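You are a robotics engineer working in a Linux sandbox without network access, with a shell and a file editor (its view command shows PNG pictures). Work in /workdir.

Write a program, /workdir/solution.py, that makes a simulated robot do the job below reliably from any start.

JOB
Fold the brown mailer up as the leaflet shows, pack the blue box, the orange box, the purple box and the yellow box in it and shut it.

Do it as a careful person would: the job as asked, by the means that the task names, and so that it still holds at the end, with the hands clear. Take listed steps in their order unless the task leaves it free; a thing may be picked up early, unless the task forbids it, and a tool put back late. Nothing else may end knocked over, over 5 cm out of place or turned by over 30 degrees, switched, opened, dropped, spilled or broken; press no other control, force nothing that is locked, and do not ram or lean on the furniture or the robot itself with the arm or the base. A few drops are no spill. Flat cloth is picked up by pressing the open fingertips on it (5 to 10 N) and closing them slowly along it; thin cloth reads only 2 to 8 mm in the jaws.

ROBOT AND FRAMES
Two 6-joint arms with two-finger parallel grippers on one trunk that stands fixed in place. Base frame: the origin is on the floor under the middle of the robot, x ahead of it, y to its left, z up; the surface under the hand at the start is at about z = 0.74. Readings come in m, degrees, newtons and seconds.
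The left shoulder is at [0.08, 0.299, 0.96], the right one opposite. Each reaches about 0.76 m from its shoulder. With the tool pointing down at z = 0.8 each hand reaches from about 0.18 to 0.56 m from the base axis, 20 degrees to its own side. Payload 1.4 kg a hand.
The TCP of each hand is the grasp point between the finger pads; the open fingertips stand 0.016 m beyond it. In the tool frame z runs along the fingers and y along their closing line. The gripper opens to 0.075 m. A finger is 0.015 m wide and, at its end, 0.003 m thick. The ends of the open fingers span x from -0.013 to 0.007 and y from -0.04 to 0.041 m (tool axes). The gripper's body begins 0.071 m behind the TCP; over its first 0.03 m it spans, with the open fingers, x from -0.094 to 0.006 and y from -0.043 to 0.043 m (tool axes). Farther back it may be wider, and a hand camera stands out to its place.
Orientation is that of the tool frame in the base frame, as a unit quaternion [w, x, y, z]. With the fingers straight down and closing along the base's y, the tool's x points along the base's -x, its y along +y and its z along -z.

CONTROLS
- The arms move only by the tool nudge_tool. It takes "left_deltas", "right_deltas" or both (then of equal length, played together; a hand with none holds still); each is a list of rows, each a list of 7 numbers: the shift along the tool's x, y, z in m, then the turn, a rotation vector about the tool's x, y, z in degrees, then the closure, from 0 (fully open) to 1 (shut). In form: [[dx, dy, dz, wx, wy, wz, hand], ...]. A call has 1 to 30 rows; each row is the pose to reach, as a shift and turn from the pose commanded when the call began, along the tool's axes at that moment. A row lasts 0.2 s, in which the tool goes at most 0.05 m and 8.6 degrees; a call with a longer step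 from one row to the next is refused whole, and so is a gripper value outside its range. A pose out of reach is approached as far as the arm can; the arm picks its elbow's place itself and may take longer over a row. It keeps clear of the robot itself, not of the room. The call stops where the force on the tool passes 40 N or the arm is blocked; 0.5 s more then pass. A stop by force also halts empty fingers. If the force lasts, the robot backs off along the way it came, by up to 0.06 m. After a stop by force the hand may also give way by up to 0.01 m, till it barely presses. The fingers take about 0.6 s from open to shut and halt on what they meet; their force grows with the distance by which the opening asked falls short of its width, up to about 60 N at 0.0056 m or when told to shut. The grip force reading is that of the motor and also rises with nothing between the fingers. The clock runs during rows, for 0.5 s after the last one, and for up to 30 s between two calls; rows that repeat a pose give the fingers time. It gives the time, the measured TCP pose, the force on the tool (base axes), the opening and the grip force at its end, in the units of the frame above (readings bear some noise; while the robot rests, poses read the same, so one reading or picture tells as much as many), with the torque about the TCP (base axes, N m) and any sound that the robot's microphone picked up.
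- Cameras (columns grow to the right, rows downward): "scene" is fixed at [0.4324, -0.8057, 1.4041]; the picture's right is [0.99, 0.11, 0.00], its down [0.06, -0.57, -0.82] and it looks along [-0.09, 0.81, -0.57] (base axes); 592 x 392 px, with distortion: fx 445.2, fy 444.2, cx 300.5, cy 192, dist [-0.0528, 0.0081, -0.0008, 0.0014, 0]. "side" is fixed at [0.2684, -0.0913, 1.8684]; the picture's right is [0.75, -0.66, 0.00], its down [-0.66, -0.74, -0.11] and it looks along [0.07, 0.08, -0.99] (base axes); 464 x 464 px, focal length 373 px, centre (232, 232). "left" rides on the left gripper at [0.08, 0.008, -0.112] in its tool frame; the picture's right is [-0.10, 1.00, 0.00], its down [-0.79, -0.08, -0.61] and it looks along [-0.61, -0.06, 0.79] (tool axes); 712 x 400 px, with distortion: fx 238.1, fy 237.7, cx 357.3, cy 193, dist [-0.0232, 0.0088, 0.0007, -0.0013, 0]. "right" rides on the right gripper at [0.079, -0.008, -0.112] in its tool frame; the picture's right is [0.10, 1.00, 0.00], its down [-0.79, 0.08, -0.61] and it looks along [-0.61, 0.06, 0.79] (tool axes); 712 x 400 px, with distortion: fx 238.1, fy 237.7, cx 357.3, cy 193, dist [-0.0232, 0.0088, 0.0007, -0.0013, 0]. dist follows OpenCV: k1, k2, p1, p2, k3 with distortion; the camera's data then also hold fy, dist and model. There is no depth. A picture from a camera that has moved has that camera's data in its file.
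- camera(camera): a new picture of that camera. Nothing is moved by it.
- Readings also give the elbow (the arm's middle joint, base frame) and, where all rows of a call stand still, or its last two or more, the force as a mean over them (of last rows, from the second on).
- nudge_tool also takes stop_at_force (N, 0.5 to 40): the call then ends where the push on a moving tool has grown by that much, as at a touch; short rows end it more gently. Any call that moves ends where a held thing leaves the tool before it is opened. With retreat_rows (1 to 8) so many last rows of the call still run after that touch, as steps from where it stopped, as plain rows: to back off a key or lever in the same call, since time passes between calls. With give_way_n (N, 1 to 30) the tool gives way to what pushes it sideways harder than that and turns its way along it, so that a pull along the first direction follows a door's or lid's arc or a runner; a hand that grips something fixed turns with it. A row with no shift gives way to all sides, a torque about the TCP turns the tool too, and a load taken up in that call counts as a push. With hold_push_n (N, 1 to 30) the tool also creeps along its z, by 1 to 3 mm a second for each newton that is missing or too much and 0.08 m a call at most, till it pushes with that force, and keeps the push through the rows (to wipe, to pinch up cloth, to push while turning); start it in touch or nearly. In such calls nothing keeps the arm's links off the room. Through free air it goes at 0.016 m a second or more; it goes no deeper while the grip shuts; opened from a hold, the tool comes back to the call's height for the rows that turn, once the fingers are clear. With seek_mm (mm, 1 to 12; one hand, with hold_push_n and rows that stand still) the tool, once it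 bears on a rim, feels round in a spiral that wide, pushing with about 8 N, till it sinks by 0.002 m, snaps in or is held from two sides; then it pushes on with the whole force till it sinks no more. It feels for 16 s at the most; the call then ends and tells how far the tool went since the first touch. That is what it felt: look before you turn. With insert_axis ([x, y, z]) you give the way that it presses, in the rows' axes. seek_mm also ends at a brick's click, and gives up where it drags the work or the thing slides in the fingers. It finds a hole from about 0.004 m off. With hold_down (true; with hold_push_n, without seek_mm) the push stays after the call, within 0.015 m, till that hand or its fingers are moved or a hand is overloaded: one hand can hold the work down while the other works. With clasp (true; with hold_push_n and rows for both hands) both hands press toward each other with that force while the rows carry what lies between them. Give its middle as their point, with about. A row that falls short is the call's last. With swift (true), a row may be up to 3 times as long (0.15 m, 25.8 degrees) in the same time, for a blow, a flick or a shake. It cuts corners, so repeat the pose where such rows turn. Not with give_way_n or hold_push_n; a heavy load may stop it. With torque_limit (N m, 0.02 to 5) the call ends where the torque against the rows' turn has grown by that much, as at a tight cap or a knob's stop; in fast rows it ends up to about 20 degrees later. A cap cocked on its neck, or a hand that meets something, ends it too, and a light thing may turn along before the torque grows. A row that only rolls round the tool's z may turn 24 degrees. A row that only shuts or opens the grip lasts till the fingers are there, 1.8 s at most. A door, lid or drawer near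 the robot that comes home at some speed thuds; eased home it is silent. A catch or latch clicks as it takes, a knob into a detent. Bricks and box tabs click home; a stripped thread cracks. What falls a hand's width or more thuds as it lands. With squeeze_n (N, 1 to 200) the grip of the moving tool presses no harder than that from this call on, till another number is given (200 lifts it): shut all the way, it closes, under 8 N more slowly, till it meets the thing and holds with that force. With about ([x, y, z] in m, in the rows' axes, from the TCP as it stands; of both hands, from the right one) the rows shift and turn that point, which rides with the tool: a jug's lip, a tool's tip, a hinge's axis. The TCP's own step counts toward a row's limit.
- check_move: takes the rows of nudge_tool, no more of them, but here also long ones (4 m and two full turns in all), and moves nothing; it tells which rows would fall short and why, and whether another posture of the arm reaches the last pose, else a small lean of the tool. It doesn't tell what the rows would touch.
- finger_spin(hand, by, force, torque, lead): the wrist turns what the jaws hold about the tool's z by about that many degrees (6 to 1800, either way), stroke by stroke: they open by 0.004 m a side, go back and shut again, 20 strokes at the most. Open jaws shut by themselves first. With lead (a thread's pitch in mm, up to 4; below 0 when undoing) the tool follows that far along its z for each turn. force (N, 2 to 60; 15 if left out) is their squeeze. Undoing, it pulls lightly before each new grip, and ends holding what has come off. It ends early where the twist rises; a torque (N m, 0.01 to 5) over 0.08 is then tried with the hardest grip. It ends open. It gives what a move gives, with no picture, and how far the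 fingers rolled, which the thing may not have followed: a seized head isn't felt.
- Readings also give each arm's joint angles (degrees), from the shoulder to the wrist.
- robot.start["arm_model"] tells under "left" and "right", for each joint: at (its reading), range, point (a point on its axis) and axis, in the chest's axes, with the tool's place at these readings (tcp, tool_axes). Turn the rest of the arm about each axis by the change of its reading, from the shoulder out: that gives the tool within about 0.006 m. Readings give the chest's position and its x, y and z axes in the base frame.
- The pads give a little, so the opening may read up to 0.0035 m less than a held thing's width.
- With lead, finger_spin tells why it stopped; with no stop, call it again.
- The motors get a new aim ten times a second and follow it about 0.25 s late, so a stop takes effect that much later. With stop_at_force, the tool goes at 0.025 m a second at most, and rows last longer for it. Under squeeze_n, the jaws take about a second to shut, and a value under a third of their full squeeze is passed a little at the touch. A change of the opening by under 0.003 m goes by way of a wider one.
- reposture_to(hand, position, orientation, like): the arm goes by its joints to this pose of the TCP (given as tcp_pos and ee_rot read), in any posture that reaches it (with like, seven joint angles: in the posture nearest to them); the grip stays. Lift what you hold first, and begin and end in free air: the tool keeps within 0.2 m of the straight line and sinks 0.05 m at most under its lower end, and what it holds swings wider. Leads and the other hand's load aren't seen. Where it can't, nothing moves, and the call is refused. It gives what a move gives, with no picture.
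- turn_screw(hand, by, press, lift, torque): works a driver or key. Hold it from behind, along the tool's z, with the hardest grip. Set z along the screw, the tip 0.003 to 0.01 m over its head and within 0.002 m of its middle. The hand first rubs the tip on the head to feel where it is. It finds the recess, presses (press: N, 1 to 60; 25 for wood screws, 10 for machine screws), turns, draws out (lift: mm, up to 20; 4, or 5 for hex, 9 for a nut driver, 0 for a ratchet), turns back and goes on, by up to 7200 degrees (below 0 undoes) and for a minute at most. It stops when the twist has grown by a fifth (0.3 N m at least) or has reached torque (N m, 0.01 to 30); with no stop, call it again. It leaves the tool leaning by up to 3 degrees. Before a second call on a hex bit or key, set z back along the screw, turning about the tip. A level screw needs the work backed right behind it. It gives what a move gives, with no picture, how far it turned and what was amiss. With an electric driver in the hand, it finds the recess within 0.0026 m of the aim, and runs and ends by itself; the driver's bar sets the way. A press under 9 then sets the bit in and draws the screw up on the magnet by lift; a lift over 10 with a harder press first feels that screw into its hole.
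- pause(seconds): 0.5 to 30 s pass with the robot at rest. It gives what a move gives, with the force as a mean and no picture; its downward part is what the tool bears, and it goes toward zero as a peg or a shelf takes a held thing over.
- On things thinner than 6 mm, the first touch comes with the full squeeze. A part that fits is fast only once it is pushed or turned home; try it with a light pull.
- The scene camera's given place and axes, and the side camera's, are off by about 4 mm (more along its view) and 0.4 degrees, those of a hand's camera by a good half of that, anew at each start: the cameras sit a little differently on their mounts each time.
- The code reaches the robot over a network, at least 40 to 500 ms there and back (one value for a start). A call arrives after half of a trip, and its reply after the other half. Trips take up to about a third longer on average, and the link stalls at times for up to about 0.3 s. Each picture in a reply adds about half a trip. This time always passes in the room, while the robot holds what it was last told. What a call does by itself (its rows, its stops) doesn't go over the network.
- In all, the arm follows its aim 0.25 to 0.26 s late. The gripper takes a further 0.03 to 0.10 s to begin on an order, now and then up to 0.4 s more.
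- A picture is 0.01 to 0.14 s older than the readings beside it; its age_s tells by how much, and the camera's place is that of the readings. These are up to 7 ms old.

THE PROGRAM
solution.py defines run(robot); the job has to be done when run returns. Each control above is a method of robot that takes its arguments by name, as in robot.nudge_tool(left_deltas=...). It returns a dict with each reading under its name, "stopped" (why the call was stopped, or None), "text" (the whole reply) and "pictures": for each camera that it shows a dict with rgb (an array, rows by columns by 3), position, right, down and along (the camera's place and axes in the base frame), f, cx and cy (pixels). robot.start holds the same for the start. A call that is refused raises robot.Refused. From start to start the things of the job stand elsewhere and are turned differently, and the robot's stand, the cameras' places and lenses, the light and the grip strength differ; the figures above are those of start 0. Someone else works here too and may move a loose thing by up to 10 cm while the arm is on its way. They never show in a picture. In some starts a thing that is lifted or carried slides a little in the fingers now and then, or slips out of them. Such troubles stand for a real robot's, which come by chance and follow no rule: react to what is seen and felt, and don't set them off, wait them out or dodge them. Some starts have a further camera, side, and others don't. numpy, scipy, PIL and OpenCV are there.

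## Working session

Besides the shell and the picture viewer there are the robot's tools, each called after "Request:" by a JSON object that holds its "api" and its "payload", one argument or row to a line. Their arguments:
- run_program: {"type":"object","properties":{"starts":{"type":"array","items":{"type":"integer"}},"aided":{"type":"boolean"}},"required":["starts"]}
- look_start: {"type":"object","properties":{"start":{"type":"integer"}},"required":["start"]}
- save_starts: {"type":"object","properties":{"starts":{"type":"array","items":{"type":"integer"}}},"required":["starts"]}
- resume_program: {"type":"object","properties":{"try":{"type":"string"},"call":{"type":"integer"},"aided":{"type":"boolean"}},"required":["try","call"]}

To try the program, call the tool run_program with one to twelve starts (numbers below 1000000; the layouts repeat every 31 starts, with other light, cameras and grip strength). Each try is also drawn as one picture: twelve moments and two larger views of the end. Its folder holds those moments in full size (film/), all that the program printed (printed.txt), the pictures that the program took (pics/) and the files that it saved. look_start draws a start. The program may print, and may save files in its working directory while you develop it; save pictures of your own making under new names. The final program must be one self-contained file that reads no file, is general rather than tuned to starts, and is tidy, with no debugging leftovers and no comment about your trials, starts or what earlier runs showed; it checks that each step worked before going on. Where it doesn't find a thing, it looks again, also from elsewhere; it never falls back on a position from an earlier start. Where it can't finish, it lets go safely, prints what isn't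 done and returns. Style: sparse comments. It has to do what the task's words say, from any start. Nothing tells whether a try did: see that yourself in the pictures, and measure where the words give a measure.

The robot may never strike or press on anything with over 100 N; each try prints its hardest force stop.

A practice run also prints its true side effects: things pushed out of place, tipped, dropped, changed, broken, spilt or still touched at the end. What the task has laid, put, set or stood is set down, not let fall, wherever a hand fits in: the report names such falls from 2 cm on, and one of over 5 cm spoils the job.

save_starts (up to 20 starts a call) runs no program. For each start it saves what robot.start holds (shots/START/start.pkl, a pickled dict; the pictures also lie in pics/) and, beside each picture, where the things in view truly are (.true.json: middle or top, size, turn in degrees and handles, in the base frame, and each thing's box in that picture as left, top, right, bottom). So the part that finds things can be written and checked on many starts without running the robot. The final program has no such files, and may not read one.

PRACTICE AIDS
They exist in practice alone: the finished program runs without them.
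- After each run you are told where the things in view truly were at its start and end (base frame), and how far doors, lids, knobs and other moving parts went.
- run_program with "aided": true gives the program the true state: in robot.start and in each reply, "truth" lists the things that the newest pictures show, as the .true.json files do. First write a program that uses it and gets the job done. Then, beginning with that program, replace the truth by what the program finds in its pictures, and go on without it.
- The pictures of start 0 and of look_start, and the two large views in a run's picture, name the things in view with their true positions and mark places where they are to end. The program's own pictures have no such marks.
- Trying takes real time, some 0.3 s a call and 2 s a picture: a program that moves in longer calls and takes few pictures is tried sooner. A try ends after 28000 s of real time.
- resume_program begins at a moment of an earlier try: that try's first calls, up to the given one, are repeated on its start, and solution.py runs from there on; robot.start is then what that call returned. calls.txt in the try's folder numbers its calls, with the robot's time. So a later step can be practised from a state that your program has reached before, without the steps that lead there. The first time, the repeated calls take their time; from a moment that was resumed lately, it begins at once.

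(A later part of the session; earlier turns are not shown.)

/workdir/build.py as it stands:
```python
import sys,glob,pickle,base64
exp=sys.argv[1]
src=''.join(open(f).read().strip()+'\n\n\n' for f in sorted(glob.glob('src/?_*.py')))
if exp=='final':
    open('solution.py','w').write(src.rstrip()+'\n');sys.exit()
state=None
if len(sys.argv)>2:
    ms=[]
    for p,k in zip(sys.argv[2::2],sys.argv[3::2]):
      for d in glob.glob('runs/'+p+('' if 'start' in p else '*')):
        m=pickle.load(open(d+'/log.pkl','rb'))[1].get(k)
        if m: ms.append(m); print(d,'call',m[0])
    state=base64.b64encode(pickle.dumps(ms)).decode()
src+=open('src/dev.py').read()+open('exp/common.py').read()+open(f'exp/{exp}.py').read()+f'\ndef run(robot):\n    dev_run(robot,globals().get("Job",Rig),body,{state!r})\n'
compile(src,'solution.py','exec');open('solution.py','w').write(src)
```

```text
truly, at the end (base frame, m): brown mailer middle [0.412, 0.0, 0.741], turned -90.0 degrees; blue box middle [0.389, 0.032, 0.76], turned 89.0 degrees; brown mailer inside top [0.416, 0.0, 0.743], turned -90.0 degrees; orange box middle [0.436, 0.039, 0.757], turned 90.0 degrees; purple box middle [0.438, -0.037, 0.757], turned 89.0 degrees; brown mailer right wall top middle [0.412, -0.1, 0.796], turned to 92.3 degrees (shut 90.0, open 0.0); brown mailer left wall top middle [0.413, 0.1, 0.796], turned to 93.0 degrees (shut 90.0, open 0.0); brown mailer right outer wall middle [0.412, -0.104, 0.769], turned to 89.5 degrees (shut 90.0, open 0.0); brown mailer right lid wing middle [0.412, -0.092, 0.774], turned to 88.9 degrees (shut 90.0, open 0.0); brown mailer left outer wall middle [0.413, 0.104, 0.769], turned to 89.5 degrees (shut 90.0, open 0.0); brown mailer right inner wall middle [0.412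, -0.096, 0.769], turned to 87.0 degrees (shut 90.0, open 0.0); brown mailer left lid wing middle [0.413, 0.092, 0.774], turned to 88.9 degrees (shut 90.0, open 0.0); brown mailer left inner wall middle [0.413, 0.096, 0.769], turned to 86.3 degrees (shut 90.0, open 0.0); brown mailer lid middle [0.412, 0.0, 0.794], turned to 91.0 degrees (shut 90.0, open 0.0); brown mailer front wall middle [0.355, 0.0, 0.769], turned to 89.0 degrees (shut 90.0, open 0.0); brown mailer tuck flap middle [0.358, 0.0, 0.768], turned to 88.6 degrees (shut 90.0, open 0.0)
truly, parts that move: brown mailer right front ear turns from 90 (shut) to 0 (open) degrees: -0 at the start, -78.9 to 149.6 on the way, 89.5 at the end; brown mailer left front ear turns from 90 (shut) to 0 (open) degrees: -0 at the start, -78.9 to 153.9 on the way, 89.5 at the end; brown mailer front wall turns from 90 (shut) to 0 (open) degrees: 0 at the start, 0 to 161.5 on the way, 89 at the end; brown mailer left wall top turns from 90 (shut) to 0 (open) degrees: 0 at the start, 0 to 100.6 on the way, 93 at the end; brown mailer left inner wall turns from 90 (shut) to 0 (open) degrees: 0 at the start, -5.9 to 110.9 on the way, 86.3 at the end; brown mailer left outer wall turns from 90 (shut) to 0 (open) degrees: -0 at the start, -0.1 to 90.5 on the way, 89.5 at the end; brown mailer right outer wall turns from 90 (shut) to 0 (open) degrees: -0 at the start, -0.1 to 90.5 on the way, 89.5 at the end; brown mailer right wall top turns from 90 (shut) to 0 (open) degrees: 0 at the start, 0 to 102.9 on the way, 92.3 at the end

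start 102: the program ran to its end; ended at 1375 s after 646 calls; force stops 0; side effects: none; picture: runs/108_start102/film.png
truly, at the start (base frame, m): brown mailer middle [0.389, 0.063, 0.741], turned -79.0 degrees; blue box middle [0.495, 0.326, 0.757], turned -93.0 degrees; brown mailer inside top [0.393, 0.064, 0.743], turned -79.0 degrees; orange box middle [0.639, 0.275, 0.754], turned -24.0 degrees; purple box middle [0.523, -0.209, 0.754], turned 57.0 degrees; yellow box middle [0.402, -0.244, 0.751], turned 69.0 degrees; brown mailer right front ear middle [0.332, -0.075, 0.741], turned to -0.0 degrees (shut 90.0, open 0.0); brown mailer left wall top middle [0.358, 0.222, 0.741], turned to 0.0 degrees (shut 90.0, open 0.0); brown mailer left inner wall middle [0.353, 0.252, 0.741], turned to 0.0 degrees (shut 90.0, open 0.0); brown mailer left outer wall middle [0.364, 0.192, 0.741], turned to -0.0 degrees (shut 90.0, open 0.0); brown mailer left front ear middle [0.284, 0.17, 0.741], turned to -0.0 degrees (shut 90.0, open 0.0); brown mailer right outer wall middle [0.414, -0.065, 0.741], turned to -0.0 degrees (shut 90.0, open 0.0); brown mailer right wall top middle [0.42, -0.095, 0.741], turned to 0.0 degrees (shut 90.0, open 0.0); brown mailer right inner wall middle [0.426, -0.125, 0.741], turned to 0.0 degrees (shut 90.0, open 0.0); brown mailer left back ear middle [0.447, 0.202, 0.741], turned to 0.0 degrees (shut 90.0, open 0.0); brown mailer front wall middle [0.307, 0.048, 0.741], turned to 0.0 degrees (shut 90.0, open 0.0)
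truly, at the end (base frame, m): brown mailer middle [0.404, -0.004, 0.741], turned -92.0 degrees; blue box middle [0.385, 0.029, 0.76], turned -92.0 degrees; brown mailer inside top [0.408, -0.004, 0.743], turned -92.0 degrees; orange box middle [0.431, 0.034, 0.757], turned -90.0 degrees; purple box middle [0.429, -0.043, 0.757], turned 89.0 degrees; brown mailer right wall top middle [0.401, -0.104, 0.796], turned to 92.0 degrees (shut 90.0, open 0.0); brown mailer left wall top middle [0.407, 0.096, 0.796], turned to 92.9 degrees (shut 90.0, open 0.0); brown mailer right outer wall middle [0.401, -0.108, 0.769], turned to 89.5 degrees (shut 90.0, open 0.0); brown mailer left outer wall middle [0.407, 0.099, 0.769], turned to 89.5 degrees (shut 90.0, open 0.0); brown mailer right lid wing middle [0.401, -0.097, 0.774], turned to 88.9 degrees (shut 90.0, open 0.0); brown mailer left lid wing middle [0.406, 0.088, 0.774], turned to 88.9 degrees (shut 90.0, open 0.0); brown mailer right inner wall middle [0.401, -0.101, 0.769], turned to 87.2 degrees (shut 90.0, open 0.0); brown mailer left inner wall middle [0.407, 0.092, 0.769], turned to 86.3 degrees (shut 90.0, open 0.0); brown mailer lid middle [0.404, -0.004, 0.794], turned to 91.0 degrees (shut 90.0, open 0.0); brown mailer front wall middle [0.347, -0.003, 0.769], turned to 89.0 degrees (shut 90.0, open 0.0); brown mailer tuck flap middle [0.35, -0.003, 0.768], turned to 88.6 degrees (shut 90.0, open 0.0)
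truly, parts that move: brown mailer right front ear turns from 90 (shut) to 0 (open) degrees: -0 at the start, -78.9 to 151.4 on the way, 89.5 at the end; brown mailer left wall top turns from 90 (shut) to 0 (open) degrees: 0 at the start, 0 to 103.7 on the way, 92.9 at the end; brown mailer left inner wall turns from 90 (shut) to 0 (open) degrees: 0 at the start, -6 to 107.6 on the way, 86.3 at the end; brown mailer left outer wall turns from 90 (shut) to 0 (open) degrees: -0 at the start, -3.7 to 90.4 on the way, 89.5 at the end; brown mailer left front ear turns from 90 (shut) to 0 (open) degrees: -0 at the start, -78.8 to 149.6 on the way, 89.5 at the end; brown mailer right outer wall turns from 90 (shut) to 0 (open) degrees: -0 at the start, -0.1 to 90.4 on the way, 89.5 at the end; brown mailer right wall top turns from 90 (shut) to 0 (open) degrees: 0 at the start, 0 to 99 on the way, 92 at the end; brown mailer right inner wall turns from 90 (shut) to 0 (open) degrees: 0 at the start, -1 to 110.5 on the way, 87.2 at the end

start 103: the program ran to its end; ended at 1346 s after 667 calls; force stops 0; side effects: none; picture: runs/108_start103/film.png
truly, at the start (base frame, m): brown mailer middle [0.355, 0.032, 0.741], turned -54.0 degrees; blue box middle [0.346, 0.28, 0.757], turned -55.0 degrees; brown mailer inside top [0.358, 0.035, 0.743], turned -54.0 degrees; orange box middle [0.45, 0.386, 0.754], turned -50.0 degrees; purple box middle [0.281, -0.169, 0.754], turned 47.0 degrees; yellow box middle [0.342, -0.313, 0.751], turned 75.0 degrees; brown mailer left back ear middle [0.348, 0.182, 0.741], turned to 0.0 degrees (shut 90.0, open 0.0); brown mailer left lid wing middle [0.424, 0.222, 0.741], turned to 0.0 degrees (shut 90.0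, open 0.0); brown mailer left wall top middle [0.259, 0.163, 0.741], turned to 0.0 degrees (shut 90.0, open 0.0); brown mailer left outer wall middle [0.278, 0.138, 0.741], turned to -0.0 degrees (shut 90.0, open 0.0); brown mailer left inner wall middle [0.242, 0.188, 0.741], turned to 0.0 degrees (shut 90.0, open 0.0); brown mailer back wall middle [0.423, 0.082, 0.741], turned to -0.0 degrees (shut 90.0, open 0.0); brown mailer lid middle [0.489, 0.131, 0.741], turned to -0.0 degrees (shut 90.0, open 0.0); brown mailer left front ear middle [0.215, 0.084, 0.741], turned to -0.0 degrees (shut 90.0, open 0.0); brown mailer front wall middle [0.287, -0.017, 0.741], turned to 0.0 degrees (shut 90.0, open 0.0); brown mailer right front ear middle [0.362, -0.117, 0.741], turned to -0.0 degrees (shut 90.0, open 0.0)
truly, at the end (base frame, m): brown mailer middle [0.405, -0.002, 0.741], turned -91.0 degrees; blue box middle [0.386, 0.028, 0.76], turned -90.0 degrees; brown mailer inside top [0.409, -0.002, 0.743], turned -91.0 degrees; orange box middle [0.429, 0.039, 0.757], turned -90.0 degrees; purple box middle [0.428, -0.039, 0.757], turned 87.0 degrees; brown mailer left wall top middle [0.406, 0.098, 0.796], turned to 92.8 degrees (shut 90.0, open 0.0); brown mailer right wall top middle [0.403, -0.102, 0.796], turned to 92.4 degrees (shut 90.0, open 0.0); brown mailer left outer wall middle [0.406, 0.102, 0.769], turned to 89.5 degrees (shut 90.0, open 0.0); brown mailer right outer wall middle [0.403, -0.106, 0.769], turned to 89.5 degrees (shut 90.0, open 0.0); brown mailer left lid wing middle [0.405, 0.09, 0.774], turned to 88.9 degrees (shut 90.0, open 0.0); brown mailer left inner wall middle [0.406, 0.094, 0.769], turned to 86.5 degrees (shut 90.0, open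 0.0); brown mailer right lid wing middle [0.403, -0.094, 0.774], turned to 88.9 degrees (shut 90.0, open 0.0); brown mailer right inner wall middle [0.403, -0.098, 0.769], turned to 86.8 degrees (shut 90.0, open 0.0); brown mailer lid middle [0.405, -0.002, 0.794], turned to 91.0 degrees (shut 90.0, open 0.0); brown mailer front wall middle [0.348, -0.001, 0.769], turned to 89.0 degrees (shut 90.0, open 0.0); brown mailer tuck flap middle [0.351, -0.001, 0.768], turned to 88.6 degrees (shut 90.0, open 0.0)
truly, parts that move: brown mailer left back ear turns from 90 (shut) to 0 (open) degrees: 0 at the start, -78.7 to 149.3 on the way, 89.5 at the end; brown mailer left lid wing turns from 90 (shut) to 0 (open) degrees: 0 at the start, 0 to 164.2 on the way, 88.9 at the end; brown mailer left wall top turns from 90 (shut) to 0 (open) degrees: 0 at the start, 0 to 99.2 on the way, 92.8 at the end; brown mailer left outer wall turns from 90 (shut) to 0 (open) degrees: -0 at the start, -8.1 to 90.5 on the way, 89.5 at the end; brown mailer left inner wall turns from 90 (shut) to 0 (open) degrees: 0 at the start, -3.6 to 108.7 on the way, 86.5 at the end; brown mailer back wall turns from 90 (shut) to 0 (open) degrees: -0 at the start, -0 to 162.4 on the way, 91.4 at the end; brown mailer lid turns from 90 (shut) to 0 (open) degrees: -0 at the start, -46.1 to 91.1 on the way, 91 at the end; brown mailer left front ear turns from 90 (shut) to 0 (open) degrees: -0 at the start, -78.9 to 146.6 on the way, 89.5 at the end

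start 104: the program ran to its end; ended at 1456 s after 652 calls; force stops 0; side effects: none; picture: runs/108_start104/film.png
truly, at the start (base frame, m): brown mailer middle [0.394, 0.121, 0.741], turned -103.0 degrees; blue box middle [0.316, 0.445, 0.757], turned -170.0 degrees; brown mailer inside top [0.398, 0.12, 0.743], turned -103.0 degrees; orange box middle [0.612, 0.312, 0.754], turned -84.0 degrees; purple box middle [0.423, -0.171, 0.754], turned -92.0 degrees; yellow box middle [0.357, -0.213, 0.751], turned 115.0 degrees; brown mailer right front ear middle [0.286, 0.017, 0.741], turned to -0.0 degrees (shut 90.0, open 0.0); brown mailer left front ear middle [0.341, 0.26, 0.741], turned to -0.0 degrees (shut 90.0, open 0.0); brown mailer left wall top middle [0.43, 0.279, 0.741], turned to 0.0 degrees (shut 90.0, open 0.0); brown mailer left inner wall middle [0.436, 0.308, 0.741], turned to 0.0 degrees (shut 90.0, open 0.0); brown mailer left outer wall middle [0.423, 0.249, 0.741], turned to -0.0 degrees (shut 90.0, open 0.0); brown mailer right wall top middle [0.359, -0.037, 0.741], turned to 0.0 degrees (shut 90.0, open 0.0); brown mailer right inner wall middle [0.353, -0.067, 0.741], turned to 0.0 degrees (shut 90.0, open 0.0); brown mailer right outer wall middle [0.366, -0.007, 0.741], turned to -0.0 degrees (shut 90.0, open 0.0); brown mailer left back ear middle [0.502, 0.225, 0.741], turned to 0.0 degrees (shut 90.0, open 0.0); brown mailer front wall middle [0.313, 0.139, 0.741], turned to 0.0 degrees (shut 90.0, open 0.0)
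truly, at the end (base frame, m): brown mailer middle [0.412, 0.0, 0.741], turned -91.0 degrees; blue box middle [0.394, 0.033, 0.76], turned 89.0 degrees; brown mailer inside top [0.416, 0.0, 0.743], turned -91.0 degrees; orange box middle [0.438, 0.035, 0.757], turned -90.0 degrees; purple box middle [0.439, -0.036, 0.757], turned -93.0 degrees; brown mailer right wall top middle [0.41, -0.1, 0.796], turned to 92.6 degrees (shut 90.0, open 0.0); brown mailer left wall top middle [0.414, 0.1, 0.796], turned to 91.7 degrees (shut 90.0, open 0.0); brown mailer right outer wall middle [0.41, -0.103, 0.769], turned to 89.5 degrees (shut 90.0, open 0.0); brown mailer left outer wall middle [0.414, 0.104, 0.769], turned to 89.5 degrees (shut 90.0, open 0.0); brown mailer right lid wing middle [0.411, -0.091, 0.774], turned to 90.7 degrees (shut 90.0, open 0.0); brown mailer right inner wall middle [0.411, -0.096, 0.769], turned to 86.7 degrees (shut 90.0, open 0.0); brown mailer left lid wing middle [0.414, 0.093, 0.774], turned to 88.9 degrees (shut 90.0, open 0.0); brown mailer left inner wall middle [0.414, 0.097, 0.769], turned to 87.6 degrees (shut 90.0, open 0.0); brown mailer lid middle [0.413, 0.0, 0.794], turned to 91.0 degrees (shut 90.0, open 0.0); brown mailer front wall middle [0.355, 0.001, 0.769], turned to 89.0 degrees (shut 90.0, open 0.0); brown mailer tuck flap middle [0.358, 0.001, 0.768], turned to 88.6 degrees (shut 90.0, open 0.0)
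truly, parts that move: brown mailer right front ear turns from 90 (shut) to 0 (open) degrees: -0 at the start, -78.9 to 151.6 on the way, 89.5 at the end; brown mailer left front ear turns from 90 (shut) to 0 (open) degrees: -0 at the start, -78.9 to 149.9 on the way, 89.5 at the end; brown mailer left wall top turns from 90 (shut) to 0 (open) degrees: 0 at the start, 0 to 99.3 on the way, 91.7 at the end; brown mailer left inner wall turns from 90 (shut) to 0 (open) degrees: 0 at the start, -2.8 to 111.1 on the way, 87.6 at the end; brown mailer left outer wall turns from 90 (shut) to 0 (open) degrees: -0 at the start, -0.1 to 90.5 on the way, 89.5 at the end; brown mailer right wall top turns from 90 (shut) to 0 (open) degrees: 0 at the start, 0 to 102.6 on the way, 92.6 at the end; brown mailer right inner wall turns from 90 (shut) to 0 (open) degrees: 0 at the start, -3 to 107.7 on the way, 86.7 at the end; brown mailer right outer wall turns from 90 (shut) to 0 (open) degrees: -0 at the start, -0.3 to 90.4 on the way, 89.5 at the end

start 105: the program ran to its end; ended at 1392 s after 643 calls; force stops 0; side effects: none; picture: runs/108_start105/film.png
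truly, at the start (base frame, m): brown mailer middle [0.303, -0.04, 0.741], turned -77.0 degrees; blue box middle [0.481, 0.328, 0.757], turned 70.0 degrees; brown mailer inside top [0.307, -0.039, 0.743], turned -77.0 degrees; orange box middle [0.544, 0.139, 0.754], turned -26.0 degrees; purple box middle [0.303, -0.332, 0.754], turned -47.0 degrees; yellow box middle [0.423, -0.278, 0.751], turned -125.0 degrees; brown mailer right wall top middle [0.34, -0.197, 0.741], turned to 0.0 degrees (shut 90.0, open 0.0); brown mailer right outer wall middle [0.333, -0.167, 0.741], turned to -0.0 degrees (shut 90.0, open 0.0); brown mailer left back ear middle [0.355, 0.101, 0.741], turned to 0.0 degrees (shut 90.0, open 0.0); brown mailer left outer wall middle [0.273, 0.088, 0.741], turned to -0.0 degrees (shut 90.0, open 0.0); brown mailer right inner wall middle [0.347, -0.227, 0.741], turned to 0.0 degrees (shut 90.0, open 0.0); brown mailer left wall top middle [0.266, 0.118, 0.741], turned to 0.0 degrees (shut 90.0, open 0.0); brown mailer left inner wall middle [0.259, 0.147, 0.741], turned to 0.0 degrees (shut 90.0, open 0.0); brown mailer right back ear middle [0.412, -0.142, 0.741], turned to 0.0 degrees (shut 90.0, open 0.0); brown mailer right front ear middle [0.251, -0.18, 0.741], turned to -0.0 degrees (shut 90.0, open 0.0); brown mailer left lid wing middle [0.441, 0.108, 0.741], turned to 0.0 degrees (shut 90.0, open 0.0)
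truly, at the end (base frame, m): brown mailer middle [0.407, 0.001, 0.741], turned -92.0 degrees; blue box middle [0.388, 0.032, 0.76], turned 89.0 degrees; brown mailer inside top [0.411, 0.001, 0.743], turned -92.0 degrees; orange box middle [0.433, 0.035, 0.757], turned -89.0 degrees; purple box middle [0.43, -0.039, 0.757], turned 88.0 degrees; yellow box middle [0.386, -0.048, 0.754], turned -92.0 degrees; brown mailer left wall top middle [0.41, 0.101, 0.796], turned to 91.2 degrees (shut 90.0, open 0.0); brown mailer right wall top middle [0.404, -0.099, 0.796], turned to 92.2 degrees (shut 90.0, open 0.0); brown mailer left outer wall middle [0.41, 0.105, 0.769], turned to 89.5 degrees (shut 90.0, open 0.0); brown mailer right outer wall middle [0.404, -0.102, 0.769], turned to 89.5 degrees (shut 90.0, open 0.0); brown mailer left lid wing middle [0.409, 0.093, 0.774], turned to 89.2 degrees (shut 90.0, open 0.0); brown mailer left inner wall middle [0.41, 0.098, 0.769], turned to 88.1 degrees (shut 90.0, open 0.0); brown mailer right lid wing middle [0.405, -0.091, 0.774], turned to 90.3 degrees (shut 90.0, open 0.0); brown mailer right inner wall middle [0.404, -0.095, 0.769], turned to 87.1 degrees (shut 90.0, open 0.0); brown mailer lid middle [0.407, 0.001, 0.794], turned to 91.0 degrees (shut 90.0, open 0.0); brown mailer front wall middle [0.35, 0.003, 0.769], turned to 89.0 degrees (shut 90.0, open 0.0)
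truly, parts that move: brown mailer right wall top turns from 90 (shut) to 0 (open) degrees: 0 at the start, -0.1 to 101.2 on the way, 92.2 at the end; brown mailer right outer wall turns from 90 (shut) to 0 (open) degrees: -0 at the start, -0.1 to 90.4 on the way, 89.5 at the end; brown mailer left back ear turns from 90 (shut) to 0 (open) degrees: 0 at the start, -78.8 to 150.7 on the way, 89.5 at the end; brown mailer left outer wall turns from 90 (shut) to 0 (open) degrees: -0 at the start, -2.3 to 90.4 on the way, 89.5 at the end; brown mailer right inner wall turns from 90 (shut) to 0 (open) degrees: 0 at the start, -5.5 to 110.7 on the way, 87.1 at the end; brown mailer left wall top turns from 90 (shut) to 0 (open) degrees: 0 at the start, 0 to 100.1 on the way, 91.2 at the end; brown mailer left inner wall turns from 90 (shut) to 0 (open) degrees: 0 at the start, -2.2 to 109.8 on the way, 88.1 at the end; brown mailer right back ear turns from 90 (shut) to 0 (open) degrees: 0 at the start, -78.8 to 149.2 on the way, 89.5 at the end
```

```bash
cd /workdir && ./an
```

```text
start100 drag×2 carry×2 | [-389 257 16 ]3 [382 243 16 ]0 [-293 -21 19 ]0 [ 567 -19 13 ]1
start101 drag×1 carry×2 | [-384 243 16 ]0 [37 26 16]-1 [-32 -23 19]-1 [ 53 -21 13]-1
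start102 drag×2 carry×2 | [-385 263 16 ]1 [376 257 16 ]0 [-327 -196 19 ]-1 [ 524 -231 13 ]-1
start103 drag×1 break_walls×2 carry×3 | [-418 236 16 ]1 [356 236 16 ]-2 [-297 -195 19 ]1 [ 563 -18 13 ]0
start104 drag×2 carry×2 | [-359 248 16 ]1 [355 266 16 ]-1 [-317 -196 19 ]0 [ 493 -171 13 ]0
start105 drag×1 carry×3 | [-344 254 16 ]3 [396 237 16 ]-1 [-307 -195 19 ]0 [ 493 -191 13 ]-1
start121 drag×4 carry×3 | [-37 26 16]2 [39 28 16]0 [-34 -16 19]0 [ 54 -18 13]0
start123 drag×4 carry×2 roll_side×3 press_side×3 | [-372 211 16 ]2 [372 233 16 ]-3 [-304 -191 19 ]0 [ 567 -18 13 ]0 436 roll_side -1 M(3 4 -1) clicks 0 lbe90 li109 lo90 lt69 452 press_side -1 M(1 3 -1) clicks 0
start90 drag×3 carry×3 | [-398 226 16 ]1 [392 234 16 ]0 [-343 -212 19 ]0 [ 498 -223 13 ]0
start92 drag×4 carry×2 | [-379 257 16 ]2 [386 257 16 ]-1 [-297 -165 19 ]0 [ 503 -191 13 ]1
```

```bash
cd /workdir && cp -r src src_v3 && python3 build.py final && awk 'length>120' solution.py | wc -l && wc solution.py && grep -n "open(\|truth\|imwrite\|pickle\|np.save\|import " solution.py && grep -n "#" solution.py | head -100
```

```text
0
 1842 10933 88290 solution.py
2:import re
3:from contextlib import suppress
4:from functools import partial
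6:import cv2
7:import numpy as np
8:from scipy.ndimage import map_coordinates
9:from scipy.optimize import minimize
10:from scipy.spatial.distance import cdist
11:from scipy.spatial.transform import Rotation
59:# ---------------------------------------------------------------- arm model
62:SAG = np.radians([0, 0.07, 0.05, 0.41, 0.55, 0])    # gear flex per N m
63:PLAY = np.radians([0.18, 0, 0, 0, 0.08, 0.08])     # backlash that gravity doesn't take up
64:DRAG = np.radians([0.25, 0.55, 0.55, 0.45, 0.42, 0.43])    # lag from friction
120:# ---------------------------------------------------------------- mailer model
121:# The mailer's frame, in mm: x to its right, y toward its lid, z up from the table.
227:# ---------------------------------------------------------------- seeing
583:# name: size in mm, range of hue, least saturation
660:# ---------------------------------------------------------------- moving
891:# ---------------------------------------------------------------- folding moves
1278:# ---------------------------------------------------------------- handling the boxes
1284:# Inward corners of the blank's outline, each with the way to a free spot beside it.
1540:# ---------------------------------------------------------------- the job
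```

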